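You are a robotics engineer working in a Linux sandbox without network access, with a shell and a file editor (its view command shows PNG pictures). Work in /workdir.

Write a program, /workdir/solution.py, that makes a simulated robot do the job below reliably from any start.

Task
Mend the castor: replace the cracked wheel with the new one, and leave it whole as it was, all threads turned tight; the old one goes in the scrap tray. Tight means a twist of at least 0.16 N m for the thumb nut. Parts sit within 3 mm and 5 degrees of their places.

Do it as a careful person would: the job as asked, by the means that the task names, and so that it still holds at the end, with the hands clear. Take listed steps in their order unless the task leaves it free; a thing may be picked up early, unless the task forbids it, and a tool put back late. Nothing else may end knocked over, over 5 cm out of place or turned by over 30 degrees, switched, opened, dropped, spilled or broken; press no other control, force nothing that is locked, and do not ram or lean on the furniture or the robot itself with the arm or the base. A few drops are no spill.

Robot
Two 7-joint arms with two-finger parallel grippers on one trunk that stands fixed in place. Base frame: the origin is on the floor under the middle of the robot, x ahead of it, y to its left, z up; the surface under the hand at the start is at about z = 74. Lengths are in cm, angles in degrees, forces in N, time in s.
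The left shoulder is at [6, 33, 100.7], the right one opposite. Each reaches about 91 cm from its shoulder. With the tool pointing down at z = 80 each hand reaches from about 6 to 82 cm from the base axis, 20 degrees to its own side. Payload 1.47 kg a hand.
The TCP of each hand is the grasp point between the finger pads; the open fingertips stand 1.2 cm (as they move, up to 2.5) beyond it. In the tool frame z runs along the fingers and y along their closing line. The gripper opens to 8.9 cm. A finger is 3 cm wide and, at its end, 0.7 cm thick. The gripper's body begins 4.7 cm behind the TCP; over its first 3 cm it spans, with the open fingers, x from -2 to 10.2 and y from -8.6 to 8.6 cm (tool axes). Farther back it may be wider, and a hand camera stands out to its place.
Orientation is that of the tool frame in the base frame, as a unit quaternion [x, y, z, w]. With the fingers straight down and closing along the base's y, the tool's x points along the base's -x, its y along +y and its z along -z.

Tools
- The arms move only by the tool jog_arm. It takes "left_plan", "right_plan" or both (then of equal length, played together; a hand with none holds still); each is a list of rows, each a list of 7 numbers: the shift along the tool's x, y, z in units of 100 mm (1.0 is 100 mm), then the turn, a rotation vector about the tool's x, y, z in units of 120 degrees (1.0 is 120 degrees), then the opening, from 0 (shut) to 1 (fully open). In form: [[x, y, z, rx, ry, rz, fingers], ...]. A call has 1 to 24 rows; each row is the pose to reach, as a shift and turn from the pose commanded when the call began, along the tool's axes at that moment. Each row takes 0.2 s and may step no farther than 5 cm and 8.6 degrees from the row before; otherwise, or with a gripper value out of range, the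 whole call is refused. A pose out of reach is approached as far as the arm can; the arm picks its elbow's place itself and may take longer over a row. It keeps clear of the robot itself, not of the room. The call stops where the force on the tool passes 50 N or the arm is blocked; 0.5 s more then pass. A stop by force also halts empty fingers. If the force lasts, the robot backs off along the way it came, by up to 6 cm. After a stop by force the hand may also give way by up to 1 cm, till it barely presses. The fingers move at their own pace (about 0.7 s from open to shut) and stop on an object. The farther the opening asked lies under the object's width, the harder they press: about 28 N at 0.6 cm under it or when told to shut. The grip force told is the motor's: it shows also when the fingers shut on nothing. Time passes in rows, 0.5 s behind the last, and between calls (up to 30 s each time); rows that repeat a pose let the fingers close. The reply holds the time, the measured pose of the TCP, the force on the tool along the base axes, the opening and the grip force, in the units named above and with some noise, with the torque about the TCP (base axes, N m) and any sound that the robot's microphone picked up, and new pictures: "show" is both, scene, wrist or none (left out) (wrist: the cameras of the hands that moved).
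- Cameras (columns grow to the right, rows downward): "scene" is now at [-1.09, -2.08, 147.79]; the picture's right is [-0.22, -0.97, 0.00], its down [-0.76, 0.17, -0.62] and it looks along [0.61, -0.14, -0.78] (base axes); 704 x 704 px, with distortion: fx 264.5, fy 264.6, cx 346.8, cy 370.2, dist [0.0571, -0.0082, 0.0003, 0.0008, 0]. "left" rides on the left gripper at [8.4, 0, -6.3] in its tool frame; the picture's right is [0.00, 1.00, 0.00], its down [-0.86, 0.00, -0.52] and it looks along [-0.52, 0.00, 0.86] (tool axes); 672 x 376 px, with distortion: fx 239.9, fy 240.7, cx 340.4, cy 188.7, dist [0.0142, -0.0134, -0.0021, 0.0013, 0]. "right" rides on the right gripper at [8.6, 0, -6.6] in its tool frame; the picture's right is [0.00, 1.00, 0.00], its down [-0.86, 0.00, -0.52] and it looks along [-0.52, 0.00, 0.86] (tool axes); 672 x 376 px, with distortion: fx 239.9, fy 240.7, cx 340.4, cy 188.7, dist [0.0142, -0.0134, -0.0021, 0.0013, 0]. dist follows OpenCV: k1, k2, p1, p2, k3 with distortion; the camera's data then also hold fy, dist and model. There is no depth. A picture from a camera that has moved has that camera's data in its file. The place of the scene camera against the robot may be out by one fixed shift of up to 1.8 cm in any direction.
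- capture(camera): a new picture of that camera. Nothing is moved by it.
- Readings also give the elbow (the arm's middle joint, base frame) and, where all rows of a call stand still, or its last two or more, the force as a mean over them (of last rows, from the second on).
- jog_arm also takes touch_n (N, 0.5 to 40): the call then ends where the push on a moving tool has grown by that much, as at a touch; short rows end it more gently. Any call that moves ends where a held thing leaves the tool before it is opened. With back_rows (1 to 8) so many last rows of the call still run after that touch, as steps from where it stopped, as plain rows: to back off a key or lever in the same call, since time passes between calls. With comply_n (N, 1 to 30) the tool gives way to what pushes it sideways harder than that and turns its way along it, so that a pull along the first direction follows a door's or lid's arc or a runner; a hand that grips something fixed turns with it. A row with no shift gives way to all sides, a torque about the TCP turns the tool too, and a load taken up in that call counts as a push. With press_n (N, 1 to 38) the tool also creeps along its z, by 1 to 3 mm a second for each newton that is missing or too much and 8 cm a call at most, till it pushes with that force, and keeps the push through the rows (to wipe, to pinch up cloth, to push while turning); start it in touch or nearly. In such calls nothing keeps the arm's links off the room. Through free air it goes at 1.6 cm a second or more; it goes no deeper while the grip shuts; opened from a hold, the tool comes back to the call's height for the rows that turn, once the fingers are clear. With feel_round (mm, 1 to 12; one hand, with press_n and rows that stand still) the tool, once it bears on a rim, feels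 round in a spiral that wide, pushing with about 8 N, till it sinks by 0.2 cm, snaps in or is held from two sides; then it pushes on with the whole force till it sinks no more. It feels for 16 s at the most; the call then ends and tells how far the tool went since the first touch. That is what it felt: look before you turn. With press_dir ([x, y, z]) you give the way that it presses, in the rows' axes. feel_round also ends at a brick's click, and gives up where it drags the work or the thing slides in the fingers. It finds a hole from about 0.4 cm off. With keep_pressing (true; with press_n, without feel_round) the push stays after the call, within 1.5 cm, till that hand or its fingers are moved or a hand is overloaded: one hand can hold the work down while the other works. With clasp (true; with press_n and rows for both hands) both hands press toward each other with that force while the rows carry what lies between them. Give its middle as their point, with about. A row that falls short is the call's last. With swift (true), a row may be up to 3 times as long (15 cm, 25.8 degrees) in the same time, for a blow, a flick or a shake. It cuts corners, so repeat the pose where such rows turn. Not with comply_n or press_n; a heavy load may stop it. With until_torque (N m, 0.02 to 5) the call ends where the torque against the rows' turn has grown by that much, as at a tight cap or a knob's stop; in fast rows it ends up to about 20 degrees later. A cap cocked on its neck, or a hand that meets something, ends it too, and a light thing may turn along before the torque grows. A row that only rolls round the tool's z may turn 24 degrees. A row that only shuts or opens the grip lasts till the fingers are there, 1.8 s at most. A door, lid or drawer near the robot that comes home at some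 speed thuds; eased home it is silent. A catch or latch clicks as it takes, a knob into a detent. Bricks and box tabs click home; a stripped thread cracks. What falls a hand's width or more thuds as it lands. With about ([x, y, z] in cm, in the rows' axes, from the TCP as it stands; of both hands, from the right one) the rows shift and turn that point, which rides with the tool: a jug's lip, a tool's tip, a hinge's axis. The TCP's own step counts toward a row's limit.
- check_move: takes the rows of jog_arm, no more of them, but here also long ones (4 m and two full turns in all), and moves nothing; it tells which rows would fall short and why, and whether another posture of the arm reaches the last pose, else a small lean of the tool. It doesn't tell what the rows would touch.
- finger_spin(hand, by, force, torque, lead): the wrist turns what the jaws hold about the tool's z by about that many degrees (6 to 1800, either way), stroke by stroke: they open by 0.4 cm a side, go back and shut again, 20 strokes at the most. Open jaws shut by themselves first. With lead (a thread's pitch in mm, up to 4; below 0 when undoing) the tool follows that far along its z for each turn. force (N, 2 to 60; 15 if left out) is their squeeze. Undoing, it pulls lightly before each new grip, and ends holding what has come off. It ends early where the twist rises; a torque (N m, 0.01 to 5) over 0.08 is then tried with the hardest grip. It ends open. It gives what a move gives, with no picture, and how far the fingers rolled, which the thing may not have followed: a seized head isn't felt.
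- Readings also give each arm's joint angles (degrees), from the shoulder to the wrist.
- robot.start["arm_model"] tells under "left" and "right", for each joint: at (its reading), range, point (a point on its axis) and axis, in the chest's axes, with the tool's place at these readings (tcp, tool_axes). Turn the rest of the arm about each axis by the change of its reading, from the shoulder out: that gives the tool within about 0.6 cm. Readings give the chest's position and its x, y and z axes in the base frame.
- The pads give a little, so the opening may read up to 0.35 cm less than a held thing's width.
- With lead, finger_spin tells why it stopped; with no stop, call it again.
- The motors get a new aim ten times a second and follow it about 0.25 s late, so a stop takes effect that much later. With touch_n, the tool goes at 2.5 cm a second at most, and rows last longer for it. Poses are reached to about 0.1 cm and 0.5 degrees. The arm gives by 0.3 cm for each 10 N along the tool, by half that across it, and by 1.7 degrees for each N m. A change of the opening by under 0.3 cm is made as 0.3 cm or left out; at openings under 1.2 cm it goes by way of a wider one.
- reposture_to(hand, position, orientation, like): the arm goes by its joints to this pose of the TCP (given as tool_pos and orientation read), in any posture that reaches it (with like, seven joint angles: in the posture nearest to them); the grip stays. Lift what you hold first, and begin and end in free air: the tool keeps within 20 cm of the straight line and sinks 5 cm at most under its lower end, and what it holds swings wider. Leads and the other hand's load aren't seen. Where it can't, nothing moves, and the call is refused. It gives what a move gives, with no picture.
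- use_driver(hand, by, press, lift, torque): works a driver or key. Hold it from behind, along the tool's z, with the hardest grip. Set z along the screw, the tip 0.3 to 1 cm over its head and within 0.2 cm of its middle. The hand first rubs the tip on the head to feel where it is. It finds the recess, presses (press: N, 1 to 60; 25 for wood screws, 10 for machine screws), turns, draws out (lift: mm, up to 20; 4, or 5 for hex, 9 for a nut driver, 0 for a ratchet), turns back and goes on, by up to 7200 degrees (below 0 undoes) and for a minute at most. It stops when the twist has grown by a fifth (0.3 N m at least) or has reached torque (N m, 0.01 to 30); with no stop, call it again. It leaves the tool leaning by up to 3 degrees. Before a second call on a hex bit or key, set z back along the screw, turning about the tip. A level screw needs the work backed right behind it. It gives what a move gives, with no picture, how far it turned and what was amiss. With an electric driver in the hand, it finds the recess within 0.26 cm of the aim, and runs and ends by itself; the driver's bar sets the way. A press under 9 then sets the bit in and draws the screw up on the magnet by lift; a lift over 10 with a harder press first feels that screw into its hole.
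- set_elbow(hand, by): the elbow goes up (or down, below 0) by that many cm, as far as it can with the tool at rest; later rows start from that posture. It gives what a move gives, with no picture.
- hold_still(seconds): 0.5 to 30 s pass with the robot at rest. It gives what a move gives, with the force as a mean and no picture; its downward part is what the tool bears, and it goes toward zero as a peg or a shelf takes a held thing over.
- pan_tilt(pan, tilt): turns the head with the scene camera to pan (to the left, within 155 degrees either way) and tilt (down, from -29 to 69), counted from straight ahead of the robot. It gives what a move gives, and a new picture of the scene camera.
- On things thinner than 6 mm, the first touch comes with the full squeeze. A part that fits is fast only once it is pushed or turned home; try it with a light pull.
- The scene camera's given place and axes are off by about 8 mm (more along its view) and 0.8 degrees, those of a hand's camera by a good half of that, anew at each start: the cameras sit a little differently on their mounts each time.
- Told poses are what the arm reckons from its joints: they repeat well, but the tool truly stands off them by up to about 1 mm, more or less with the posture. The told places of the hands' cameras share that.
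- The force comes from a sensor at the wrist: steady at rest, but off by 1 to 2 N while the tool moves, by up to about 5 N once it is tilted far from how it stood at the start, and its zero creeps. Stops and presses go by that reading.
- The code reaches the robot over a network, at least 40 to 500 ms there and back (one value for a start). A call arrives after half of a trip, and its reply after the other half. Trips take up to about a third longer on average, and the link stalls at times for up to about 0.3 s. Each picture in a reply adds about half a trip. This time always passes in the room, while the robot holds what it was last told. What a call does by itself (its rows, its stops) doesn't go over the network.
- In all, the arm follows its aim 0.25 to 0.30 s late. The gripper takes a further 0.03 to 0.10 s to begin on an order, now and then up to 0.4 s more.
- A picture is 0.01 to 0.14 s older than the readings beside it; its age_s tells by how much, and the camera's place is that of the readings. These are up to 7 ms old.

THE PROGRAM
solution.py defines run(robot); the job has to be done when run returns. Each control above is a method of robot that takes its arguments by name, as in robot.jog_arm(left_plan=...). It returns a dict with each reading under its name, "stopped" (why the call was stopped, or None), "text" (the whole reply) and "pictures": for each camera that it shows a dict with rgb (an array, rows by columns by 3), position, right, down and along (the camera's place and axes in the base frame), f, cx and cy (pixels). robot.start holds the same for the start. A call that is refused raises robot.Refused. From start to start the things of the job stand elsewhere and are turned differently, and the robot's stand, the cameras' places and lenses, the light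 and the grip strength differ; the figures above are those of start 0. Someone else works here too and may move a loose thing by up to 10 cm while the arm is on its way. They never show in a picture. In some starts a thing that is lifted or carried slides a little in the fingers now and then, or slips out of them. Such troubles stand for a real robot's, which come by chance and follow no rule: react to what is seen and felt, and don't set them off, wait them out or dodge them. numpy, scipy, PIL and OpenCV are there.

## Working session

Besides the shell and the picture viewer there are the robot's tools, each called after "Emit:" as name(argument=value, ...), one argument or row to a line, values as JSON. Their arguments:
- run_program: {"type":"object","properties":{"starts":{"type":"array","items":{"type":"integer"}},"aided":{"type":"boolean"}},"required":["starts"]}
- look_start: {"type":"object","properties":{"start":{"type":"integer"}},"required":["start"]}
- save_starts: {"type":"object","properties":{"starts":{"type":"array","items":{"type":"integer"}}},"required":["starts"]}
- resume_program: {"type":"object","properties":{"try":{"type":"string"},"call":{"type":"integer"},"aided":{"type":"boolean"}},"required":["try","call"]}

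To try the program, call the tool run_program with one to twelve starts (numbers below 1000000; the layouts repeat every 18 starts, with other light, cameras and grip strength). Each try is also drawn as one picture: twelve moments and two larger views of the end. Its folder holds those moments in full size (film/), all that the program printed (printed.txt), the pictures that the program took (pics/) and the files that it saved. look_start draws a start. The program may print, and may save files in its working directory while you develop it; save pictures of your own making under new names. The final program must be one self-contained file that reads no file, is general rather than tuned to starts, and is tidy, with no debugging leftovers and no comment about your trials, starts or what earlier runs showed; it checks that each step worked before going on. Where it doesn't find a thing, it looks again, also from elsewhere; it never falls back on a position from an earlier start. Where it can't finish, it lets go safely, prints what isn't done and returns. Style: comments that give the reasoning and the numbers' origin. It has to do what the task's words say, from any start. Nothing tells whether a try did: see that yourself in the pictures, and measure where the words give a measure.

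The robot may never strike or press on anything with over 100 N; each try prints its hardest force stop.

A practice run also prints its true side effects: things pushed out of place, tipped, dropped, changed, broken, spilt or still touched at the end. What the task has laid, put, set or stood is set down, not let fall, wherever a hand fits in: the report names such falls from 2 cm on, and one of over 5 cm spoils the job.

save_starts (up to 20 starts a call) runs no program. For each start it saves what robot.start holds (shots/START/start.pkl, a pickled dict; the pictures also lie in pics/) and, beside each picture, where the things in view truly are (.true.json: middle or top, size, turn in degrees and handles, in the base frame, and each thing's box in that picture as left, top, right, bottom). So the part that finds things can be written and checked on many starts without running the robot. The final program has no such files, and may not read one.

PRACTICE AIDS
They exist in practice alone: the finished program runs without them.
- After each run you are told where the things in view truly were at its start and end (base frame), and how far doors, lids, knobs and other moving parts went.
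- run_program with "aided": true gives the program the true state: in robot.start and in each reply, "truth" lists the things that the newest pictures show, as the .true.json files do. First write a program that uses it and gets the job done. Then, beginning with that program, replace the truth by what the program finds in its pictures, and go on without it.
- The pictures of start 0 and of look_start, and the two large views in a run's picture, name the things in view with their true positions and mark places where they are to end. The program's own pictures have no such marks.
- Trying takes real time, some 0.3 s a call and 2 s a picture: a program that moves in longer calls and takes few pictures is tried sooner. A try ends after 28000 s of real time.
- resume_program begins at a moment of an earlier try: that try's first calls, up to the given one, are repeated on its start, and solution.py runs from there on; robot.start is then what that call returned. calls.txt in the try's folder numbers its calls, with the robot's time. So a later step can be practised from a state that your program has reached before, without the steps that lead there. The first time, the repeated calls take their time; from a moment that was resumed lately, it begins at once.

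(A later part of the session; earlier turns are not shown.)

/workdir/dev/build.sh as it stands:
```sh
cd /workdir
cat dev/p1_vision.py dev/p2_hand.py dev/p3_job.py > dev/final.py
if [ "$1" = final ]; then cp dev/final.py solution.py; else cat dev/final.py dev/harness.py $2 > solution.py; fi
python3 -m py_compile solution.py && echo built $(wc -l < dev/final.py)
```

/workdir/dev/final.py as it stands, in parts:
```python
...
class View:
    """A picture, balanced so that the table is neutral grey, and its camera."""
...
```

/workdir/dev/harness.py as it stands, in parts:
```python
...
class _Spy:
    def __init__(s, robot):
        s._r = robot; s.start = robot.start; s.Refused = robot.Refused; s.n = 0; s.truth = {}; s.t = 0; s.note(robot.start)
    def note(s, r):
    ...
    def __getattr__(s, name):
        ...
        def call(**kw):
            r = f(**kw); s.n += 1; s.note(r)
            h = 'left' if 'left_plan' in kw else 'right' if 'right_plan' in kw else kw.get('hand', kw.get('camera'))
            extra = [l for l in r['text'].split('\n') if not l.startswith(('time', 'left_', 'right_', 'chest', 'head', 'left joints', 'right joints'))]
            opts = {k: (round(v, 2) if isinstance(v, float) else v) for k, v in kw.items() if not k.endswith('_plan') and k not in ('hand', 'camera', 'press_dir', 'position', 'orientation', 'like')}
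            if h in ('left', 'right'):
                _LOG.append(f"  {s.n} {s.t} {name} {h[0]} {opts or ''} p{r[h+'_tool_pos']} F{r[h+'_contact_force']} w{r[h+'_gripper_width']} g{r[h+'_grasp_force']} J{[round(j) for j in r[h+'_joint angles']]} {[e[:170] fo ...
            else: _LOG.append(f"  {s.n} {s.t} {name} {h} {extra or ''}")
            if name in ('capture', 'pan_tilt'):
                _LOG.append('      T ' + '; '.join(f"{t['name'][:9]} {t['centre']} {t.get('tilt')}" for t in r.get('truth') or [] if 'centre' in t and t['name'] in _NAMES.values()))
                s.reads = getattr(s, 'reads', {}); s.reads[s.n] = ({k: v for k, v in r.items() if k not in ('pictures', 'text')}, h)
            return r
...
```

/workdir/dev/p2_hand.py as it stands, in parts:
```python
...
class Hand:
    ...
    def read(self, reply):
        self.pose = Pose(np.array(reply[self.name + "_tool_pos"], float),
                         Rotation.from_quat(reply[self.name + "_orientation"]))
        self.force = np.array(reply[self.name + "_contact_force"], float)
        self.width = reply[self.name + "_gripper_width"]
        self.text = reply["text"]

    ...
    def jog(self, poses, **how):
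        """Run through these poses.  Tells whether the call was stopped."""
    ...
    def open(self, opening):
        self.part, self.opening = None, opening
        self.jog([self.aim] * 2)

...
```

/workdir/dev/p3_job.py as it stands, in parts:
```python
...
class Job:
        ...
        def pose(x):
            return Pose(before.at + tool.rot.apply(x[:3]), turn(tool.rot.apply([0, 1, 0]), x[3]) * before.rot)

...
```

```bash
cd /workdir; cat dev/p1_vision.py
```

```text
"""Mend the castor: strip the axle, scrap the cracked wheel, and build it up again.

From the bottom up the axle carries a spacer (which stays), the wheel, a brass
collar, a blue thumb nut and a red push-on cap, as the leaflet shows.  Every part
is found by fitting its outline to the pictures of the hand cameras, which are
first calibrated on the work itself.  Lengths are in cm, angles in degrees.
"""
from dataclasses import dataclass

import cv2
import numpy as np
from scipy.ndimage import gaussian_filter1d, map_coordinates
from scipy.optimize import least_squares
from scipy.spatial.transform import Rotation

UP = np.array([0.0, 0.0, 1.0])
TABLE = 74.0  # The task's rough figure; a touch on the cap replaces it.


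class Snag(Exception):
    """A step didn't work out; the state is looked at afresh and the step redone."""


def unit(v):
    return np.asarray(v, float) / np.linalg.norm(v)


def turn(axis, degrees):
    return Rotation.from_rotvec(unit(axis) * degrees, degrees=True)


def swing(a, b):
    """The shortest rotation that takes direction a to direction b."""
    return Rotation.align_vectors([b], [a])[0]


def apart(a, b):
    """The distance of two points seen from above."""
    return float(np.hypot(a[0] - b[0], a[1] - b[1]))


def at_height(point, z):
    return np.array([point[0], point[1], z], float)


@dataclass
class Pose:
    """A thing's middle and its rotation; the thing's own z is its axis."""
    at: np.ndarray
    rot: Rotation = Rotation.identity()

    @property
    def axis(self):
        return self.rot.apply(UP)

    @property
    def tilt(self):
        return float(np.degrees(np.arccos(np.clip(self.axis[2], -1, 1))))

    def place(self, points):
        return points @ self.rot.as_matrix().T + self.at


# ---------------------------------------------------------------------- pictures

class View:
    """A picture, balanced so that the table is neutral grey, and its camera."""

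    def __init__(self, picture, origin=None, mount=np.zeros(6)):
        rgb = picture["rgb"].astype(np.float32)
        few = rgb[::4, ::4].reshape(-1, 3)
        high = few.max(1)
        grey = few[(few.min(1) > 0.7 * high) & (high > 50) & (high < 240)]
        self.rgb = rgb * (120 / np.median(grey, axis=0)) if len(grey) else rgb
        self.origin = np.array(picture["position"] if origin is None else origin, float)
        self.told_axes = Rotation.from_matrix(
            np.column_stack([picture["right"], picture["down"], picture["along"]]))
        self.focal = np.array([picture["f"], picture.get("fy", picture["f"])])
        self.middle = np.array([picture["cx"], picture["cy"]])
        self.dist = np.array(picture.get("dist", np.zeros(5)), float)
        self.set_mount(mount)

    def set_mount(self, mount):
        """mount: the lens's offset from the origin, then its twist, in camera axes."""
        self.at = self.origin + self.told_axes.apply(mount[:3])
        self.axes = (self.told_axes * Rotation.from_rotvec(mount[3:], degrees=True)).as_matrix()

    def project(self, points):
        local = (points - self.at) @ self.axes
        depth = np.maximum(local[..., 2], 1e-3)
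        x, y = local[..., 0] / depth, local[..., 1] / depth
        k1, k2, p1, p2, k3 = self.dist
        r2 = np.minimum(x * x + y * y, 4.0)  # The lens model folds back beyond the corners.
        gain = 1 + r2 * (k1 + r2 * (k2 + r2 * k3))
        u = x * gain + 2 * p1 * x * y + p2 * (r2 + 2 * x * x)
        v = y * gain + 2 * p2 * x * y + p1 * (r2 + 2 * y * y)
        return np.stack([u, v], -1) * self.focal + self.middle

    def ray(self, pixel):
        seen = (np.array(pixel, float) - self.middle) / self.focal
        x, y = cv2.undistortPoints(seen.reshape(1, 1, 2), np.eye(3), self.dist)[0, 0]
        return self.axes @ unit([x, y, 1.0])

    def colours(self, pixels):
        """The colours at these pixels; NaN outside the picture."""
        where = [pixels[..., 1], pixels[..., 0]]
        return np.stack([map_coordinates(self.rgb[..., c], where, order=1, cval=np.nan)
                         for c in range(3)], -1)

    def plan(self, grid, z):
        """The picture as seen from straight above, for things at height z."""
        return self.colours(self.project(grid.points(z)))


class Grid:
    """A rectangle of the table top, in square cells."""

    def __init__(self, low, high, cell):
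        self.cell = cell
        self.x, self.y = np.meshgrid(np.arange(low[0], high[0], cell),
                                     np.arange(low[1], high[1], cell), indexing="ij")

    def points(self, z):
        return np.dstack([self.x, self.y, np.full_like(self.x, z)])

    def away(self, point):
        return np.hypot(self.x - point[0], self.y - point[1])

    def best(self, score, z):
        cell = np.unravel_index(np.argmax(score), score.shape)
        return np.array([self.x[cell], self.y[cell], z]), float(score[cell])


# Colours are told by ratios, which hold in the fingers' shadow too.  The added 4
# keeps the grain of black surfaces out.

def red(c):
    return c[..., 0] > 1.5 * np.maximum(c[..., 1], c[..., 2]) + 4


def blue(c):
    return (c[..., 2] > 1.5 * c[..., 0] + 4) & (c[..., 2] > 1.15 * c[..., 1])


def brass(c):
    return ((c[..., 1] > 2.1 * c[..., 2] + 4) & (c[..., 1] > 0.6 * c[..., 0])
            & (c[..., 1] < 1.02 * c[..., 0]))


def bare(c):
    """The table top, in light or in soft shadow."""
    low, high = c.min(-1), c.max(-1)
    return (low > 0.85 * high) & (low > 65) & (high < 175)


# ------------------------------------------------------------------------ shapes

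def circle(radius, z, count=40):
    angle = np.arange(count) * 2 * np.pi / count
    return np.column_stack([radius * np.cos(angle), radius * np.sin(angle), np.full(count, z)])


def find_edges(view, pixels, normals, width, suits):
    """Search up to width px along each normal for the sharpest change of colour
    that suits(colour 2 px inside, colour 2 px outside).  Gives places and hits."""
    along = np.arange(-width - 2.5, width + 2.6, 0.5)
    line = view.colours(pixels[:, None] + normals[:, None] * along[:, None])
    line = gaussian_filter1d(line, 1.0, axis=1, mode="nearest")
    change = np.linalg.norm(line[:, 5:-3] - line[:, 3:-5], axis=2)
    before, here, after = change[:, :-2], change[:, 1:-1], change[:, 2:]
    peak = (here >= before) & (here >= after) & (here > 4)
    score = np.where(peak & suits(line[:, 1:-9], line[:, 9:-1]), here, 0)
    best = np.arange(len(pixels)), score.argmax(1)
    # The top of the parabola through the peak gives a tenth of a pixel.
    bend = np.minimum(before[best] - 2 * here[best] + after[best], -1e-6)
    shift = along[5:-5][best[1]] + 0.25 * (before[best] - after[best]) / bend
    return pixels + normals * shift[:, None], score[best] > 0


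class Solid:
    """A convex thing of one colour, known by its outline."""

    def __init__(self, corners, hue):
        self.corners, self.hue = np.vstack(corners), hue

    def marks(self, view, pose, width):
        """Points of the outline (own axes), where they show, normals, and hits."""
        pixels = view.project(pose.place(self.corners))
        hull = cv2.convexHull(pixels.astype(np.float32), returnPoints=False)[:, 0]
        start, end = hull, np.roll(hull, -1)
        sides = pixels[end] - pixels[start]
        lengths = np.maximum(np.linalg.norm(sides, axis=1), 1e-9)
        run = np.cumsum(lengths)
        count = int(np.clip(run[-1] / 2, 24, 160))
        way = (np.arange(count) + 0.5) * run[-1] / count
        side = np.searchsorted(run, way)
        rest = ((run[side] - way) / lengths[side])[:, None]
        points = self.corners[start[side]] * rest + self.corners[end[side]] * (1 - rest)
        normals = sides[side][:, ::-1] * [1, -1] / lengths[side][:, None]
        seen, hit = find_edges(view, view.project(pose.place(points)), normals, width,
                               lambda inner, outer: self.hue(inner) & ~self.hue(outer))
        return points, seen, normals, hit


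class Wheel:
    """A wheel, known by the circle where tyre and black rim meet, and by the steel
    bearing in its black hub.  The figures are from calibrated close-ups."""
    RIM, BEARING, TOP = 6.03, 1.33, 1.88

    def __init__(self, bearing=True):
        self.circles = [(circle(self.RIM, self.TOP, 120), self.tyre_edge)]
        if bearing:
            self.circles.append((circle(self.BEARING, self.TOP, 40), self.bearing_edge))

    @staticmethod
    def tyre_edge(inner, outer):
        return ((outer[..., 0] > 1.8 * inner[..., 0] + 10) & (inner.max(-1) < 85)
                & (outer[..., 0] > 0.9 * outer[..., 2]) & (outer[..., 1] > 0.7 * outer[..., 0]))

    @staticmethod
    def bearing_edge(inner, outer):
        return inner.min(-1) > 1.3 * outer.max(-1) + 3

    def marks(self, view, pose, width):
        found = []
        for points, suits in self.circles:
            pixels = view.project(pose.place(points))
            ahead = np.roll(pixels, -1, 0) - np.roll(pixels, 1, 0)
            normals = ahead[:, ::-1] * [1, -1] / (np.linalg.norm(ahead, axis=1)[:, None] + 1e-9)
            normals *= np.sign(((pixels - pixels.mean(0)) * normals).sum())
            seen, hit = find_edges(view, pixels, normals, width, suits)
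            found.append((points, seen, normals, hit))
        return [np.concatenate(column) for column in zip(*found)]


def fit(views, model, start, spread, widths=(10, 5, 2.5, 2)):
    """Adjust the numbers x, from start, till the shapes that model(x) lists as
    (shape, pose) lie on their edges in all views.  spread tells how far off each
    number may be at the start.  Gives x and the share of the outlines that agree."""
    start = np.array(start, float)

    def misses(x, marks):
        poses = [pose for _, pose in model(x)]
        return np.concatenate([
            ((view.project(poses[k].place(points[hit])) - seen[hit]) * normals[hit]).sum(1)
            for view, k, (points, seen, normals, hit) in marks])

    x = start
    for width in widths:
        marks = [(view, k, shape.marks(view, pose, width))
                 for k, (shape, pose) in enumerate(model(x)) for view in views]
        x = least_squares(lambda x: np.append(misses(x, marks), (x - start) / spread), x,
                          loss="cauchy", f_scale=max(0.5, width / 4), max_nfev=12).x
    total = sum(len(mark[0]) for _, _, mark in marks)
    return x, float((np.abs(misses(x, marks)) < 1.2).sum() / total)


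def fit_pose(views, shape, guess, shift, lean, widths=(10, 5, 2.5, 2)):
    """Fit one thing near a guess; shift (x, y, z) and lean tell what is uncertain."""
    def pose(x):
        return Pose(guess.at + x[:3], Rotation.from_rotvec([*x[3:], 0], degrees=True) * guess.rot)

    x, share = fit(views, lambda x: [(shape, pose(x))], np.zeros(5), [*shift, lean, lean], widths)
    return pose(x), share


@dataclass(eq=False)
class Part:
    name: str
    shape: object
    width: float   # Where the fingers take it.
    half: float    # Half its height.
    seat: float    # Its middle over the table when it is fitted.
    radius: float  # Its size on the table.
    tips: float    # The fingertips' place along its axis, from its middle.


# Sizes are measured in close-ups and by touch.  Small parts are taken with the tips
# 1.5 mm over their underside; wheels by the hub, 1.5 mm over the spokes.
CAP = Part("cap", Solid([circle(1.04, -0.9), circle(1.04, 0.57), circle(0.84, 0.75),
                         circle(0.42, 0.88)], red), 2.07, 0.9, 12.5, 1.05, -0.75)
NUT = Part("thumb nut", Solid([circle(1.84, -0.67), circle(1.84, 0.67)], blue),
           3.6, 0.7, 10.4, 1.85, -0.55)
COLLAR = Part("collar", Solid([circle(1.4, -0.55), circle(1.4, 0.55)], brass),
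              2.8, 0.55, 9.15, 1.4, -0.4)
OLD = Part("cracked wheel", Wheel(), 3.6, 1.9, 6.7, 8.0, 0.8)
NEW = Part("new wheel", Wheel(), 3.6, 1.9, 6.7, 8.0, 0.8)
COVERED_WHEEL = Wheel(bearing=False)
AXLE_TOP = 12.6  # Over the table.
PITCH = 1.5      # mm; the nut rises by this much for each turn.


def rounded_square(half, z, corner=1.2):
    arc = circle(corner, z, 16)
    arc[:, :2] += np.sign(arc[:, :2].round(6)) * (half - corner)
    return arc


TRAY_HALF, TRAY_RIM, TRAY_FLOOR = 10.25, 3.0, 0.4
TRAY = Solid([rounded_square(TRAY_HALF, TRAY_RIM), rounded_square(TRAY_HALF - 0.3, 0.0)], red)


# ------------------------------------------------------------ rough search for things

def spot_wheel(view, grid, z, part):
    """The best match for a ring of this wheel's tyre round a dark rim, topped at z."""
    plan = np.nan_to_num(view.plan(grid, z)).astype(np.float32)
    light = np.log(plan[..., 0] + 20)
    warmth = (plan[..., 0] - plan[..., 2]) / (plan[..., 0] + 20)

    def round_about(layer, radius):
        return np.array([cv2.warpAffine(layer, np.array([[1, 0, -y], [0, 1, -x]]), layer.shape[::-1],
                                        borderMode=cv2.BORDER_REPLICATE)
                         for x, y, _ in circle(radius / grid.cell, 0, 16)])

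    # The lower quartile round the ring forgives a finger in the way, but not a mere arc.
    contrast = np.quantile(round_about(light, 6.6) - round_about(light, 5.4), 0.25, axis=0)
    tan = np.median(round_about(warmth, 6.7), axis=0) > 0.15
    return grid.best(np.where(tan == (part is OLD), contrast, 0), z - part.half)


def spot_tray(view, grid, table):
    """The square of the tray's size that covers most red and least bare table."""
    plan = view.plan(grid, table + TRAY_RIM)
    votes = red(plan).astype(np.float32) - bare(plan)
    size = int(3 * TRAY_HALF / grid.cell) | 1
    found = []
    for yaw in range(0, 90, 6):
        corners = turn(UP, yaw).apply(rounded_square(TRAY_HALF, 0))[:, 1::-1] / grid.cell + size // 2
        mask = cv2.fillConvexPoly(np.zeros((size, size), np.float32), corners.round().astype(np.int32), 1)
        score = cv2.filter2D(votes, -1, mask / mask.sum(), borderType=cv2.BORDER_CONSTANT)
        middle, share = grid.best(score, table)
        found.append((Pose(middle, turn(UP, yaw)), share))
    return max(found, key=lambda pair: pair[1])


def fit_tray(view, guess):
    def pose(x):
        return Pose(guess.at + [x[0], x[1], 0], turn(UP, x[2]) * guess.rot)

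    near = np.linalg.norm(guess.at - view.at) < 45
    x, share = fit([view], lambda x: [(TRAY, pose(x))], np.zeros(3), [3, 3, 10],
                   (24, 12, 6, 3) if near else (6, 3, 2))
    return pose(x), share


def spot_blobs(view, part):
    """Patches of a small part's colour, each as a ray and the distance at which the
    part would look that large."""
    mask = cv2.morphologyEx(part.shape.hue(view.rgb).astype(np.uint8), cv2.MORPH_OPEN, np.ones((2, 2)))
    area = 2.2 * part.radius * (part.radius + part.half)  # Its outline, seen aslant.
    blobs = []
    for contour in cv2.findContours(mask, cv2.RETR_EXTERNAL, cv2.CHAIN_APPROX_NONE)[0]:
        hull = cv2.convexHull(contour)
        moments = cv2.moments(hull)
        if moments["m00"] >= 4:
            ray = view.ray(np.array([moments["m10"], moments["m01"]]) / moments["m00"] - 0.5)
            pixels = moments["m00"] + cv2.arcLength(hull, True) / 2
            slant = ray @ view.axes[:, 2]
            blobs.append((ray, view.focal[0] * np.sqrt(area / (pixels * slant ** 3))))
    return blobs
```

```bash
cd /workdir; cat dev/p2_hand.py
```

```text
# -------------------------------------------------------------------------- hands

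FULL_OPEN = 8.88
DOWN = Rotation.from_quat([0, 1, 0, 0])
ROLL = 40.0  # The usual turn of the hand against its arm: 35 degrees clear of the wrist's stop.


def tip_length(opening):
    """How far the fingertips stand beyond the TCP, as felt on the table."""
    return float(np.interp(opening, [2.1, 3.6, 5.0, 7.0, 8.9], [2.52, 2.45, 2.3, 1.88, 1.2]))


class Hand:
    """One arm with its gripper and camera, moved to poses in the base frame."""

    def __init__(self, robot, name):
        start = robot.start
        self.robot, self.name = robot, name
        self.side = 1 if name == "left" else -1
        self.shoulder = np.add(start["chest position"], start["arm_model"][name]["point"][0])
        self.part = None  # What it holds,
        self.hold = None  # and how: that part's pose in tool axes.
        self.read(start)
        self.aim, self.opening = self.pose, self.width
        view = View(start["pictures"][name])
        self.mount = np.append(view.told_axes.inv().apply(view.at - self.pose.at), np.zeros(3))
        self.calibrated = False

    def read(self, reply):
        self.pose = Pose(np.array(reply[self.name + "_tool_pos"], float),
                         Rotation.from_quat(reply[self.name + "_orientation"]))
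        self.force = np.array(reply[self.name + "_contact_force"], float)
        self.width = reply[self.name + "_gripper_width"]
        self.text = reply["text"]

    def look(self):
        reply = self.robot.capture(camera=self.name)
        self.read(reply)
        # The camera is placed from the TCP, as its told place has an offset of its own.
        return View(reply["pictures"][self.name], self.pose.at, self.mount)

    def bearing(self, point):
        return np.degrees(np.arctan2(point[1] - self.shoulder[1], point[0] - self.shoulder[0]))

    def facing(self, point, roll=ROLL, lean=0.0):
        """Fingers down at this point, turned by roll against the arm; with lean they
        point outward, away from the camera's side."""
        return turn(UP, self.bearing(point) + self.side * roll) * turn([0, -1, 0], lean) * DOWN

    def roll(self, pose):
        across = pose.rot.apply([0, 1, 0])
        return self.side * (np.degrees(np.arctan2(-across[0], across[1])) - self.bearing(pose.at)) % 360

    def reaches(self, pose):
        """From arm_model: the wrist's middle is 24.7 behind the TCP and 7.6 nearer
        the shoulder.  The arm counts as stretched when it is 64.3 from the shoulder."""
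        arm = pose.at - 24.7 * pose.axis - self.shoulder
        outward = unit(arm - (arm @ pose.axis) * pose.axis)
        return np.linalg.norm(arm - 7.6 * outward) < 64.0

    def jog(self, poses, **how):
        """Run through these poses.  Tells whether the call was stopped."""
        first, back = self.aim, self.aim.rot.inv()
        rows = [[*back.apply(pose.at - first.at) / 10, *(back * pose.rot).as_rotvec(degrees=True) / 120,
                 min(1.0, self.opening / FULL_OPEN)] for pose in poses]
        reply = self.robot.jog_arm(**{self.name + "_plan": np.array(rows).tolist()}, **how)
        self.read(reply)
        # Rows count from the commanded pose, which no reading tells, so it is tracked here.
        last = poses[-1]
        if "on the row's line" in self.text and apart(first.at, last.at) < 0.3:
            self.aim = Pose(at_height(last.at, self.pose.at[2]), last.rot)
        elif reply["stopped"] or "press_n" in how or "out of reach" in self.text:
            self.aim = self.pose
        elif np.linalg.norm(self.force) < 3:
            # Unloaded, the tool hunts by 0.5 mm round its aim: trust each reading a little.
            self.aim = between(last, self.pose, 0.3)
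        else:
            self.aim = last
        if self.part and self.width < self.part.width - 0.6:
            raise Snag(f"the {self.part.name} has left the fingers")
        return bool(reply["stopped"])

    def move(self, point, rot=None, speed=20.0, rest=1, **how):
        """Go straight to a pose at speed cm/s.  Tells whether the move was stopped."""
        first, goal = self.aim, Pose(np.array(point, float), self.aim.rot if rot is None else rot)
        angle = np.degrees((first.rot.inv() * goal.rot).magnitude())
        count = int(np.ceil(max(np.linalg.norm(goal.at - first.at) / (0.2 * speed), angle / 8, 1)))
        poses = [between(first, goal, k / count) for k in range(1, count + 1)] + [goal] * rest
        for piece in np.array_split(poses, -(-len(poses) // 20)):
            if self.jog(piece, **how):
                return True
        return False

    def go(self, point, rot=None, **how):
        """A move through free air, which has to arrive."""
        if self.move(point, rot, **how) or np.linalg.norm(self.pose.at - point) > 0.6:
            raise Snag(f"the {self.name} hand didn't get to {np.round(point)}")

    def touch(self, z, newtons=3.0, speed=1.0):
        """Go straight up or down to z, ending at a touch; tells whether there was one.
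        A stop comes 0.25 s late, which at 1 cm/s adds 8 N."""
        return self.move(at_height(self.aim.at, z), speed=speed, touch_n=newtons)

    def press(self, newtons, **how):
        """Push straight down with this force for about a second."""
        down = self.aim.rot.inv().apply(-UP).tolist()
        self.jog([self.aim] * 5, press_n=newtons, press_dir=down, **how)

    def open(self, opening):
        self.part, self.opening = None, opening
        self.jog([self.aim] * 2)

    def grip(self, part):
        """Shut the fingers on a part; its width tells whether it is there."""
        self.opening = 0.0
        self.jog([self.aim] * 3)
        if abs(self.width - part.width) > 0.35:
            raise Snag(f"the fingers shut to {self.width} cm, not on the {part.name}")
        self.part = part

    def spin(self, degrees, **how):
        self.part = None
        self.read(self.robot.finger_spin(hand=self.name, by=degrees, force=20,
                                         lead=PITCH * np.sign(degrees), **how))
        self.aim, self.opening = self.pose, self.width

    def carried(self):
        """Where the held part is now."""
        return Pose(self.pose.place(self.hold.at), self.pose.rot * self.hold.rot)

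    def note_hold(self, pose):
        back = self.pose.rot.inv()
        self.hold = Pose(back.apply(pose.at - self.pose.at), back * pose.rot)


def between(a, b, share):
    return Pose(a.at + share * (b.at - a.at),
                a.rot * Rotation.from_rotvec(share * (a.rot.inv() * b.rot).as_rotvec()))
```

```bash
cd /workdir; cat dev/p3_job.py
```

```text
# ------------------------------------------------------------------------ the job

BUILD_ORDER = (NEW, COLLAR, NUT, CAP)
TIGHT = 0.25  # N m; half as much again as asked, for the wrist sensor's noise.


class Job:
    def __init__(self, robot):
        self.robot = robot
        self.hands = [Hand(robot, "left"), Hand(robot, "right")]
        self.table = TABLE
        self.scene_shift = np.zeros(3)
        self.axle = self.worker = self.tray = None
        self.stack = [OLD, COLLAR, NUT, CAP]  # What is on the axle, from the bottom up.
        self.loose = {}                       # Where the other parts were last seen.
        self.scrapped = False

    # ---- getting about

    @property
    def travel_height(self):
        """Here a held wheel clears the bare axle by 1 cm."""
        return self.table + 18.8

    def seat(self, part):
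        return Pose(at_height(self.axle, self.table + part.seat))

    def travel(self, hand, point, rot):
        """Go to a pose above the work, passing over everything on the table."""
        if not hand.part:
            for other in self.hands:
                if other is not hand:
                    self.park(other)
        high = max(self.travel_height, point[2])
        if apart(hand.aim.at, point) > 3:
            if hand.aim.at[2] < self.travel_height - 0.3:
                hand.go(at_height(hand.aim.at, self.travel_height), rest=0)
            if hand.roll(hand.aim) > 130:  # Unwind first, lest the wrist go the wrong way round.
                hand.go(hand.aim.at, hand.facing(hand.aim.at, 90), rest=0)
            hand.go(at_height(point, high), rot, rest=0)
        hand.go(point, rot)

    def park(self, hand):
        """Out to its own side, clear of the work and of the head's view."""
        point = np.array([32.0, 48.0 * hand.side, self.table + 32])
        if np.linalg.norm(hand.aim.at - point) > 1:
            if hand.aim.at[2] < self.travel_height - 0.3:
                hand.go(at_height(hand.aim.at, self.travel_height), rest=0)
            if hand.roll(hand.aim) > 130 and hand.calibrated:
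                hand.go(hand.aim.at, hand.facing(hand.aim.at, 90), rest=0)
            hand.go(point, hand.facing(point), rest=0)

    def raise_elbows(self):
        """With the elbow right over the arm's line, no joint nears its stop later."""
        for hand in self.hands:
            self.park(hand)
            try:
                hand.read(self.robot.reposture_to(
                    hand=hand.name, position=hand.aim.at.tolist(),
                    orientation=hand.aim.rot.as_quat().tolist(), like=[-30, -30, 0, 130, 0, 80, -140]))
                hand.aim = hand.pose
            except self.robot.Refused:
                pass  # The present posture will do.

    # ---- finding things

    def overview(self):
        picture = self.robot.capture(camera="scene")["pictures"]["scene"]
        return View(picture, np.add(picture["position"], self.scene_shift))

    def survey(self):
        """Find the castor, the new wheel and the tray roughly with the head camera."""
        grid = Grid((20, -70), (95, 70), 0.4)
        for pan, tilt in ((0, 50), (20, 45), (-20, 45), (0, 35)):
            view = View(self.robot.pan_tilt(pan=pan, tilt=tilt)["pictures"]["scene"])
            castor, contrast = spot_wheel(view, grid, self.table + OLD.seat + OLD.half, OLD)
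            if contrast > 0.25:
                break
        else:
            raise Snag("the castor isn't to be seen")
        self.axle = castor
        self.worker = min(self.hands, key=lambda hand: apart(hand.shoulder, castor) + hand.side)

    def calibrate(self, hand, views, things, z_spread):
        """Find the camera's true mount, and the place of a stack of things listed as
        (shape, pose), from views taken at several rolls: the mount's error turns
        with the hand, the things don't."""
        def model(x):
            for view in views:
                view.set_mount(x[:6])
            return [(shape, Pose(pose.at + x[6:])) for shape, pose in things]

        x, share = fit(views, model, [*hand.mount, 0, 0, 0], [0.6, 0.6, 1, 0.6, 0.6, 0.6, 1, 1, z_spread],
                       (20, 10, 5, 2.5, 2))
        if share < 0.6:
            raise Snag(f"the {hand.name} camera's views don't agree")
        hand.mount, hand.calibrated = x[:6], True
        return x[6:]

    def circle_round(self, hand, point, z, rolls):
        views = []
        for roll in rolls:
            hand.go(at_height(point, z), hand.facing(point, roll), rest=2)
            views.append(hand.look())
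        hand.go(at_height(point, z), hand.facing(point), rest=0)
        return views

    def measure_castor(self):
        """Place the axle to a fraction of a millimetre, and the table with it."""
        hand, rough = self.worker, self.axle
        hand.opening = FULL_OPEN
        self.travel(hand, at_height(rough - 3 * unit(rough - hand.shoulder), self.travel_height),
                    hand.facing(rough))
        views = [hand.look()]
        self.axle, contrast = spot_wheel(views[0], Grid(rough - 15, rough + 15, 0.25),
                                         self.table + OLD.seat + OLD.half, OLD)
        if contrast < 0.25:
            raise Snag("the castor isn't where the head saw it")
        # From the height of the cap's grip, so that the fit holds best for a held part.
        views += self.circle_round(hand, self.axle, self.table + CAP.seat + 2, (ROLL, 100, 160))

        def things():
            return [(COVERED_WHEEL, self.seat(OLD)), (NUT.shape, self.seat(NUT)), (CAP.shape, self.seat(CAP))]

        self.axle = self.axle + self.calibrate(hand, views, things(), 0.3)
        self.table = self.feel_cap() - CAP.seat - CAP.half
        self.axle = self.axle + self.calibrate(hand, views, things(), 0.002)
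        self.scene_shift = at_height(self.axle - rough, 0)

    def feel_cap(self):
        """The height of the cap's top, felt with the shut fingers."""
        hand, level = self.worker, self.table + CAP.seat + CAP.half + tip_length(0)
        hand.go(at_height(self.axle, level + 1.5), hand.facing(self.axle))
        hand.open(0.0)
        if not hand.touch(level - 1.0, speed=0.6):
            raise Snag("the fingers didn't meet the cap")
        top = hand.pose.at[2] - 2.48
        hand.go(at_height(self.axle, level + 1.5))
        return top

    def free_spot(self, part, wish, hands):
        """The bare place nearest to a wish that has room for a part and the fingers."""
        grid = Grid(self.axle - [45, 45, 0], self.axle + [5, 45, 0], 0.5)
        free = bare(self.overview().plan(grid, self.table))
        free &= grid.away(self.axle) > 13  # The hand's body needs room beside the castor.
        for other, pose in self.loose.items():
            if other is not part:
                free &= grid.away(pose.at) > other.radius
        room = cv2.distanceTransform(np.pad(free, 1).astype(np.uint8), cv2.DIST_L2, 5)[1:-1, 1:-1] * grid.cell
        cost = grid.away(wish) + 10 * np.maximum(0, part.radius + 4.5 - room)
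        for hand in hands:
            cost += 10 * np.maximum(0, grid.away(hand.shoulder) - 62)
        return grid.best(-cost, self.table)[0]

    def search(self, part):
        """Roughly find a part that isn't where it was, with the arms out of the way."""
        for hand in self.hands:
            self.park(hand)
        view = self.overview()
        if part.half > 1:
            at, contrast = spot_wheel(view, Grid((15, -70), (self.axle[0] + 15, 70), 0.4),
                                      self.table + 2 * part.half, part)
            if contrast > 0.25:
                return Pose(at)
        else:
            for ray, distance in spot_blobs(view, part):
                true = (self.table + part.half - view.at[2]) / min(ray[2], -0.1)
                at = view.at + ray * true
                if 0.6 < distance / true < 2 and 15 < at[0] < self.axle[0] + 15 and abs(at[1]) < 65:
                    return Pose(at)
        raise Snag(f"the {part.name} isn't to be seen")

    def sight(self, view, part, near):
        """A part lying flat on the table in this view, or None."""
        z = self.table + part.half
        if part.half > 1:
            at, contrast = spot_wheel(view, Grid(near - 22, near + 22, 0.25), z + part.half, part)
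            guesses = [at] if contrast > 0.25 else []
        else:
            guesses = []
            for ray, distance in spot_blobs(view, part):
                true = (z - view.at[2]) / min(ray[2], -0.1)
                if 0.7 < distance / true < 1.4:
                    guesses.append(view.at + ray * true)
        for at in sorted(guesses, key=lambda at: apart(at, near)):
            pose, share = fit_pose([view], part.shape, Pose(at), (1, 1, 0.002), 0.01)
            if share > 0.55 and apart(at, near) < 20:
                return pose
        return None

    def locate(self, hand, part):
        """Bring the open hand over a loose part and find it exactly."""
        hand.opening = FULL_OPEN
        pose = self.loose[part]
        for _ in range(4):
            above = at_height(pose.at, self.table + 12.5)
            self.travel(hand, above, hand.facing(above))
            view = hand.look()
            found = self.sight(view, part, pose.at)
            if found is None:
                del self.loose[part]
                raise Snag(f"the {part.name} isn't where it was")
            moved, pose = apart(found.at, pose.at), found
            self.loose[part] = pose
            if moved < 3:
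                break
        if not hand.calibrated:
            views = [view] + self.circle_round(hand, pose.at, pose.at[2] + 6, (ROLL, 130))
            pose = Pose(pose.at + self.calibrate(hand, views, [(part.shape, pose)], 0.002))
        self.loose[part] = pose
        return pose

    # ---- handling parts

    def grip_pose(self, hand, part, pose):
        return Pose(pose.at + UP * (part.tips + tip_length(part.width)), hand.facing(pose.at))

    def reach_for(self, hand, part, pose):
        """Lower the half-open fingers round a part."""
        goal = self.grip_pose(hand, part, pose)
        hand.opening = part.width + 1.8
        hand.go(goal.at + UP * (part.half - part.tips + 1.0), goal.rot, rest=2)
        if hand.touch(goal.at[2], speed=1.5) and hand.pose.at[2] > goal.at[2] + 0.35:
            raise Snag(f"the fingers met something on the way to the {part.name}")

    def check_hold(self, hand):
        """See how the part sits in the fingers: it may have slid or swung on the pads."""
        view = hand.look()
        part, tool, before = hand.part, hand.pose, hand.carried()

        def pose(x):
            return Pose(before.at + tool.rot.apply(x[:3]), turn(tool.rot.apply([0, 1, 0]), x[3]) * before.rot)

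        x, share = fit([view], lambda x: [(part.shape, pose(x))], np.zeros(4), [0.5, 0.1, 0.5, 3],
                       (16, 8, 4, 2))
        if share > 0.5:
            hand.note_hold(pose(x))
        return share > 0.5

    def pick(self, hand, part):
        pose = self.locate(hand, part)
        self.reach_for(hand, part, pose)
        hand.grip(part)
        hand.note_hold(pose)
        del self.loose[part]
        hand.go(hand.aim.at + 1.5 * UP, speed=5)

    def carry_pose(self, hand, point):
        """The tool's pose that has the held part upright with its middle at point."""
        rot = hand.facing(point)
        rot = swing(rot.apply(hand.hold.axis), UP) * rot
        return Pose(point - rot.apply(hand.hold.at), rot)

    def put_down(self, hand, spot):
        """Set the held part down on a surface whose height is spot's."""
        part = hand.part
        rest = spot + UP * part.half
        goal = self.carry_pose(hand, rest + 4 * UP)
        self.travel(hand, goal.at, goal.rot)
        self.lower(hand, rest)

    def lower(self, hand, rest):
        part = hand.part
        self.check_hold(hand)
        goal = self.carry_pose(hand, rest)
        hand.go(at_height(goal.at, hand.aim.at[2]), goal.rot)
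        if not hand.touch(goal.at[2] + 0.8, 4, speed=2.5):
            hand.touch(goal.at[2] - 1.0, 3)
        self.loose[part] = Pose(rest)
        self.let_go(hand)

    def let_go(self, hand):
        hand.open(hand.part.width + 1.8)
        hand.go(hand.aim.at + 4 * UP, speed=10, rest=0)

    # ---- stripping the axle

    def unscrew(self, hand):
        """The nut comes free after about six turns."""
        for degrees in (1800, 720, 720):
            hand.spin(-degrees)
            if "come off" in hand.text:
                return
        raise Snag("the nut doesn't come off")

    def draw_off(self, hand, part):
        """Slide the held part up and off the axle, easing any jam."""
        clear = hand.aim.at[2] + self.table + AXLE_TOP + 1.0 + part.half - hand.carried().at[2]
        for _ in range(5):
            # The cap lets go at about 10 N.
            if not hand.touch(clear, 20 if part is CAP else 10, speed=1 if part is CAP else 2.5):
                return
            hand.move(hand.aim.at - 0.1 * UP + at_height(hand.force, 0) * 0.02)
        raise Snag(f"the {part.name} jams on the axle")

    def take_off(self, part):
        hand, pose = self.worker, self.seat(part)
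        hand.opening = part.width + 1.8
        self.travel(hand, at_height(self.axle, self.travel_height), hand.facing(self.axle))
        self.reach_for(hand, part, pose)
        hand.note_hold(pose)
        if part is NUT:
            self.unscrew(hand)
        hand.grip(part)
        self.draw_off(hand, part)
        self.stack.remove(part)

    def set_aside(self, part):
        hand = self.worker
        spot = self.free_spot(part, self.axle + [-18, 8 * hand.side, 0], [hand])
        self.take_off(part)
        self.put_down(hand, spot)

    def hand_over_spot(self, part):
        return self.free_spot(part, at_height([self.axle[0] - 22, 0], 0), self.hands)

    def find_tray(self):
        view = self.overview()
        guess, cover = spot_tray(view, Grid((15, -75), (self.axle[0] + 30, 75), 0.4), self.table)
        if cover < 0.6:
            raise Snag("the tray isn't to be seen")
        self.tray = fit_tray(view, guess)[0]

    def can_set(self, hand, point):
        return hand.reaches(Pose(at_height(point, self.table + 12), hand.facing(point))) and apart(hand.shoulder, point) < 70

    def scrap(self):
        """The cracked wheel goes to the tray, by way of the other hand if that is far."""
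        for hand in self.hands:
            self.park(hand)
        self.find_tray()
        if OLD in self.stack:
            hand = self.worker
            if apart(hand.shoulder, self.tray.at) > 66 and hand is not self.nearer(self.tray.at):
                spot = self.hand_over_spot(OLD)
                self.take_off(OLD)
                self.put_down(hand, spot)
                return
            self.take_off(OLD)
        else:
            hand = self.nearer(self.tray.at)
            self.pick(hand, OLD)
        goal = self.carry_pose(hand, at_height(self.tray.at, self.table + TRAY_RIM + 2 + OLD.half))
        near = goal.at - 6 * unit(at_height(goal.at - hand.shoulder, 0))
        self.travel(hand, at_height(near, self.travel_height), goal.rot)
        hand.go(goal.at, goal.rot)
        view = hand.look()
        guess, cover = spot_tray(view, Grid(goal.at - 25, goal.at + 25, 0.4), self.table)
        self.tray, share = fit_tray(view, guess)
        self.lower(hand, at_height(self.tray.at, self.table + TRAY_FLOOR + OLD.half))
        self.scrapped = True

    def nearer(self, point):
        return min(self.hands, key=lambda hand: apart(hand.shoulder, point))

    # ---- building up

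    def thread_on(self, hand, part):
        """Slide the held part down the axle till it bears on what is below."""
        top = at_height(self.axle, self.table + AXLE_TOP + part.half)  # Resting on the axle's end.
        goal = self.carry_pose(hand, top + 1.0 * UP)
        self.travel(hand, goal.at, goal.rot)
        # The nut stops where its thread begins.
        end = self.seat(part).at[2] + (0.9 if part is NUT else 0)
        for _ in range(4):
            if not self.check_hold(hand):
                raise Snag(f"the {part.name} isn't seen in the fingers")
            goal = self.carry_pose(hand, top + 0.4 * UP)
            hand.go(at_height(goal.at, hand.aim.at[2]), goal.rot, rest=2)
            if hand.touch(goal.at[2] - 0.95, speed=0.6):
                self.check_hold(hand)
                if apart(hand.carried().at, self.axle) < 0.25:
                    hand.press(8, feel_round=2.5)
            if hand.carried().at[2] < top[2] - 0.4:
                break
            hand.go(at_height(hand.aim.at, goal.at[2] + 0.4))
        else:
            raise Snag(f"the {part.name} doesn't find the axle")
        for _ in range(4):
            left = hand.carried().at[2] - end
            if left > 0.8:
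                hand.touch(hand.aim.at[2] - left + 0.6, 5, speed=2)
            hand.press(8)
            if hand.carried().at[2] < end + 0.3:
                return
        raise Snag(f"the {part.name} sticks on the axle")

    def screw_down(self, hand):
        hand.open(NUT.width + 1.8)
        self.reach_for(hand, NUT, Pose(self.seat(NUT).at + 0.9 * UP))
        for degrees in (1800, 900, 720):
            hand.spin(degrees, torque=TIGHT)
            if "torque asked for" in hand.text:
                return
        raise Snag("the nut doesn't get tight")

    def snap_on(self, hand):
        """Push the cap home, and try it with a light pull."""
        for newtons in (20, 30):
            hand.press(newtons)
            if hand.touch(hand.aim.at[2] + 0.5, 2.5, speed=0.25):
                hand.press(newtons)
                return
        raise Snag("the cap doesn't hold")

    def is_seated(self, view, part):
        seat = self.seat(part)
        pose, share = fit_pose([view], part.shape, seat, (0.002, 0.002, 0.5), 0.01)
        return share > 0.5 and abs(pose.at[2] - seat.at[2]) < 0.25

    def put_on(self, part):
        hand = self.worker
        if part not in self.loose:
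            self.loose[part] = self.search(part)
        at = self.loose[part].at
        if apart(hand.shoulder, at) > 66 and hand is not self.nearer(at):
            spot = self.hand_over_spot(part)
            self.pick(self.nearer(at), part)
            self.put_down(self.nearer(at), spot)
            return
        self.pick(hand, part)
        self.thread_on(hand, part)
        if part is NUT:
            self.screw_down(hand)
        elif part is CAP:
            self.snap_on(hand)
        hand.open(part.width + 1.8)
        hand.go(at_height(hand.aim.at, self.table + 16.5), speed=10, rest=0)
        hand.opening = FULL_OPEN
        hand.go(hand.aim.at, hand.facing(self.axle, 110 if hand.roll(hand.aim) > 130 else ROLL))
        if not self.is_seated(hand.look(), part):
            raise Snag(f"the {part.name} isn't seated")
        self.stack.append(part)

    def step(self):
        """Do the next thing that is due.  Tells whether all is done."""
        if OLD in self.stack and self.stack[-1] is not OLD:
            self.set_aside(self.stack[-1])
        elif not self.scrapped:
            self.scrap()
        elif len(self.stack) < len(BUILD_ORDER):
            self.put_on(BUILD_ORDER[len(self.stack)])
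        else:
            return True
        return False

    def run(self):
        self.raise_elbows()
        self.survey()
        self.measure_castor()
        while not self.step():
            pass
        for hand in self.hands:
            self.park(hand)


def run(robot):
    try:
        Job(robot).run()
    except Snag as snag:
        print("Not done:", snag)
```

```bash
cd /workdir; python3 - <<'E'
s=open('dev/harness.py').read()
s=s.replace("s.truth = {}; s.t = 0; s.note","s.truth = {}; s.t = 0; s.reads = {}; s.note").replace("s.reads = getattr(s, 'reads', {}); s.reads[s.n]","s.reads[s.n]")
open('dev/harness.py','w').write(s)
E
sh dev/build.sh
```

```text
built 964
```

Emit:
run_program(
  starts=[1,3],
  aided=true,
)

```text
start 1: the program ran to its end; ended at 17 s after 8 calls; force stops 0; side effects: none; picture: runs/011_start1/film.png
truly, at the start (base frame, cm): new wheel middle [67.7, 34.4, 75.9], turned -79.0 degrees; brass collar middle [66.0, 10.0, 83.1], turned -90.0 degrees; thumb nut middle [66.0, 10.0, 84.4], turned -90.0 degrees; axle cap middle [66.0, 10.0, 86.5], turned -90.0 degrees; cracked wheel middle [66.0, 10.0, 80.7], turned -90.0 degrees; scrap tray top [65.9, -26.3, 74.4], turned -100.0 degrees
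truly, at the end (base frame, cm): new wheel middle [67.7, 34.4, 75.9], turned -79.0 degrees; brass collar middle [66.0, 10.0, 83.1], turned -90.0 degrees; thumb nut middle [66.0, 10.0, 84.4], turned -90.0 degrees; axle cap middle [66.0, 10.0, 86.5], turned -90.0 degrees; cracked wheel middle [66.0, 10.0, 80.7], turned -90.0 degrees; scrap tray top [65.9, -26.3, 74.4], turned -100.0 degrees; leaflet middle [89.7, -0.4, 87.3], turned -89.0 degrees; scrap tray middle [65.9, -26.3, 75.5], turned -100.0 degrees
 File "solution.py", line 1024, in run
    try: _run(spy)
         ~~~~^^^^^
  File "solution.py", line 962, in run
    Job(robot).run()
    ~~~~~~~~~~~~~~^^
  File "solution.py", line 953, in run
    self.measure_castor()
    ~~~~~~~~~~~~~~~~~~~^^
  File "solution.py", line 1006, in g
    try: r = f(*a, **k)
             ~^^^^^^^^^
  File "solution.py", line 617, in measure_castor
    views = [hand.look()]
             ~~~~~~~~~^^
  File "solution.py", line 400, in look
    reply = self.robot.capture(camera=self.name)
  File "solution.py", line 986, in call
    _LOG.append(f"  {s.n} {s.t} {name} {h[0]} {opts or ''} p{r[h+'_tool_pos']} F{r[h+'_contact_force']} w{r[h+'_gripper_width']} g{r[h+'_grasp_force']} J{[round(j) for j in r[h+'_joint angles']]} {[e[:170] for e in extra] or ''}")
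                                                             ~^^^^^^^^^^^^^^^
KeyError: 'left_tool_pos'

snags: [] cpu 0

start 3: the program ran to its end; ended at 16 s after 8 calls; force stops 0; side effects: none; picture: runs/011_start3/film.png
truly, at the start (base frame, cm): new wheel middle [60.1, 16.4, 75.9], turned -167.0 degrees; brass collar middle [61.0, -5.0, 83.1], turned -90.0 degrees; thumb nut middle [61.0, -5.0, 84.4], turned -90.0 degrees; axle cap middle [61.0, -5.0, 86.5], turned -90.0 degrees; cracked wheel middle [61.0, -5.0, 80.7], turned -90.0 degrees; scrap tray top [47.9, -34.2, 74.4], turned -115.0 degrees; scrap tray middle [47.9, -34.2, 75.5], turned -115.0 degrees
truly, at the end (base frame, cm): new wheel middle [60.1, 16.4, 75.9], turned -167.0 degrees; brass collar middle [61.0, -5.0, 83.1], turned -90.0 degrees; thumb nut middle [61.0, -5.0, 84.4], turned -90.0 degrees; axle cap middle [61.0, -5.0, 86.5], turned -90.0 degrees; cracked wheel middle [61.0, -5.0, 80.7], turned -90.0 degrees; scrap tray top [47.9, -34.2, 74.4], turned -115.0 degrees; leaflet middle [85.9, -8.8, 87.3], turned -79.0 degrees; scrap tray middle [47.9, -34.2, 75.5], turned -115.0 degrees
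File "solution.py", line 1024, in run
    try: _run(spy)
         ~~~~^^^^^
  File "solution.py", line 962, in run
    Job(robot).run()
    ~~~~~~~~~~~~~~^^
  File "solution.py", line 953, in run
    self.measure_castor()
    ~~~~~~~~~~~~~~~~~~~^^
  File "solution.py", line 1006, in g
    try: r = f(*a, **k)
             ~^^^^^^^^^
  File "solution.py", line 617, in measure_castor
    views = [hand.look()]
             ~~~~~~~~~^^
  File "solution.py", line 400, in look
    reply = self.robot.capture(camera=self.name)
  File "solution.py", line 986, in call
    _LOG.append(f"  {s.n} {s.t} {name} {h[0]} {opts or ''} p{r[h+'_tool_pos']} F{r[h+'_contact_force']} w{r[h+'_gripper_width']} g{r[h+'_grasp_force']} J{[round(j) for j in r[h+'_joint angles']]} {[e[:170] for e in extra] or ''}")
                                                             ~^^^^^^^^^^^^^^^
KeyError: 'right_tool_pos'

snags: [] cpu 0
```

```bash
cd /workdir; cat dev/base.py; ls dev; cat runs/011_start1/calls.txt; cat runs/011_start1/log.txt | head -40
```

```text
import numpy as np, cv2, pickle
from scipy.spatial.transform import Rotation as Rot

DOWN = Rot.from_quat([0, 1, 0, 0])
def down(yaw=0., lean=0.):
    return Rot.from_euler('z', yaw, degrees=True) * Rot.from_euler('y', -lean, degrees=True) * DOWN

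class Arm:
    def __init__(s, robot, name):
        s.robot, s.name = robot, name
        s.sync(robot.start)
        s.open = min(1, robot.start[name + '_gripper_width'] / 8.88)
    def sync(s, r):
        s.r = r
        s.p = np.array(r[s.name + '_tool_pos'], float)
        s.R = Rot.from_quat(r[s.name + '_orientation'])
    def show(s, tag=''):
        r = s.r; n = s.name
        print(tag, 't', r['time'], n, r[n+'_tool_pos'], 'F', r[n+'_contact_force'], 'T', r[n+'_wrist_torque'], 'w', r[n+'_gripper_width'], 'g', r[n+'_grasp_force'], 'J7', r[n+'_joint angles'][6])
        extra = [l for l in r['text'].split('\n') if not l.startswith(('time','left_','right_','chest','head','left joints','right joints'))]
        if extra: print('    ', [e[:400] if not e.startswith('stopped in row') else e[:18]+'..'+e[30:60] for e in extra])
    def jog(s, rows, **kw):
        r = s.robot.jog_arm(**{s.name + '_plan': [list(map(float, x)) for x in rows]}, **kw)
        s.sync(r)
        return r
    def go(s, p, R=None, op=None, step=4., hold=0, **kw):
        p = np.array(p, float); R = s.R if R is None else R
        if op is not None: s.open = op
        while True:
            d = s.R.inv().apply(p - s.p); rv = (s.R.inv() * R).as_rotvec(degrees=True)
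            n = int(max(1, np.ceil(np.linalg.norm(d) / step), np.ceil(np.linalg.norm(rv) / 8)))
            m = min(n, 24 - hold)
            rows = [[*(d * k / n / 10), *(rv * k / n / 120), s.open] for k in range(1, m + 1)]
            if m == n:
                rows += [rows[-1]] * hold
                return s.jog(rows, **kw)
            k2 = {k: v for k, v in kw.items() if k != 'show'}
            r = s.jog(rows, **k2)
            if r['stopped']: return r
    def grip(s, cm, **kw):
        s.open = cm / 8.88
        return s.jog([[0]*6 + [s.open]] * 3, **kw)
    def snap(s, tag=None):
        r = s.robot.capture(camera=s.name)
        pic = r['pictures'][s.name]
        if tag: pickle.dump((pic, r.get('truth'), s.p, s.R.as_quat()), open(tag + '.pkl', 'wb'))
        return pic
def truth(r):
    t = r.get('truth')
    return t
def tr(robot,*names):
    for t in robot.capture(camera='scene').get('truth') or []:
        if not names or any(n in t['name'] for n in names): print('      TRUTH',t['name'],t.get('centre'),t.get('yaw'),t.get('tilt'))
base.py
build.sh
dim.py
e1.py
e2.py
e3.py
e4.py
e5.py
e6.py
e7.py
e8.py
final.py
harness.py
p1_vision.py
p2_hand.py
p3_job.py
t1.py
v.py
vis0.py
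1 2.7 s jog_arm
2 4.8 s reposture_to
3 8.3 s jog_arm
4 10.7 s reposture_to
5 12.1 s pan_tilt
6 15.7 s jog_arm
7 16.8 s jog_arm
8 17.0 s capture
> raise_elbows()
  1 2.7 jog_arm l  p[31.92, 47.97, 105.92] F[0.0, 0.3, 0.2] w8.88 g0.0 J[34, -54, -40, 131, -31, 94, -105] 
  2 4.8 reposture_to l  p[31.95, 48.0, 105.96] F[-0.1, -0.3, 0.4] w8.88 g0.0 J[-27, -35, -2, 133, -1, 82, -139] 
  3 8.3 jog_arm r  p[32.05, -47.95, 105.96] F[0.1, 0.0, 0.0] w8.88 g0.0 J[11, -41, -28, 132, -18, 86, -120] 
  4 10.7 reposture_to r  p[31.97, -48.02, 106.04] F[0.1, 0.1, 0.0] w8.88 g0.1 J[-27, -35, -2, 133, -1, 82, -139] 
> survey()
  5 12.1 pan_tilt None 
      T new wheel [67.7, 34.4, 75.9] 0; brass col [66.0, 10.0, 83.1] 0; thumb nut [66.0, 10.0, 84.4] 0; axle cap [66.0, 10.0, 86.5] 0; cracked w [66.0, 10.0, 80.7] 0
< spot_wheel = ([64.8, 10.4, 80.7], 0.52)
> measure_castor()
  6 15.7 jog_arm l  p[62.19, 11.32, 92.88] F[0.4, -0.2, 0.6] w8.88 g0.2 J[4, 29, 23, 86, -12, 67, -133] 
  7 16.8 jog_arm l  p[62.15, 11.37, 92.86] F[-0.3, 0.3, 0.1] w8.88 g0.0 J[4, 29, 23, 87, -12, 67, -133] 
Traceback (most recent call last):
  File "solution.py", line 1024, in run
    try: _run(spy)
         ~~~~^^^^^
  File "solution.py", line 962, in run
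    Job(robot).run()
    ~~~~~~~~~~~~~~^^
  File "solution.py", line 953, in run
    self.measure_castor()
    ~~~~~~~~~~~~~~~~~~~^^
  File "solution.py", line 1006, in g
    try: r = f(*a, **k)
             ~^^^^^^^^^
  File "solution.py", line 617, in measure_castor
    views = [hand.look()]
             ~~~~~~~~~^^
  File "solution.py", line 400, in look
    reply = self.robot.capture(camera=self.name)
  File "solution.py", line 986, in call
    _LOG.append(f"  {s.n} {s.t} {name} {h[0]} {opts or ''} p{r[h+'_tool_pos']} F{r[h+'_contact_force']} w{r[h+'_gripper_width']} g{r[h+'_grasp_force']} J{[round(j) for j in r[h+'_joint angles']]} {[e[:170] for e in extra] or ''}")
                                                             ~^^^^^^^^^^^^^^^
KeyError: 'left_tool_pos'
```

```bash
cd /workdir; python3 - <<'E'
s=open('dev/p2_hand.py').read()
s=s.replace('''        reply = self.robot.capture(camera=self.name)
        self.read(reply)
        # The camera is placed from the TCP, as its told place has an offset of its own.
        return View(reply["pictures"][self.name], self.pose.at, self.mount)''','''        """A picture at rest.  The camera is placed from the TCP, as its told place has
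        an offset of its own."""
        self.jog([self.aim], show="wrist")
        return View(self.pictures[self.name], self.pose.at, self.mount)''')
s=s.replace('''        self.text = reply["text"]
''','''        self.text, self.pictures = reply["text"], reply.get("pictures")
''')
open('dev/p2_hand.py','w').write(s)
s=open('dev/harness.py').read()
s=s.replace("if name in ('capture', 'pan_tilt'):","if name in ('capture', 'pan_tilt') or kw.get('show'):")
s=s.replace("if h in ('left', 'right'):","if h in ('left', 'right') and name != 'capture':")
open('dev/harness.py','w').write(s)
E
sh dev/build.sh
```

```text
built 964
```

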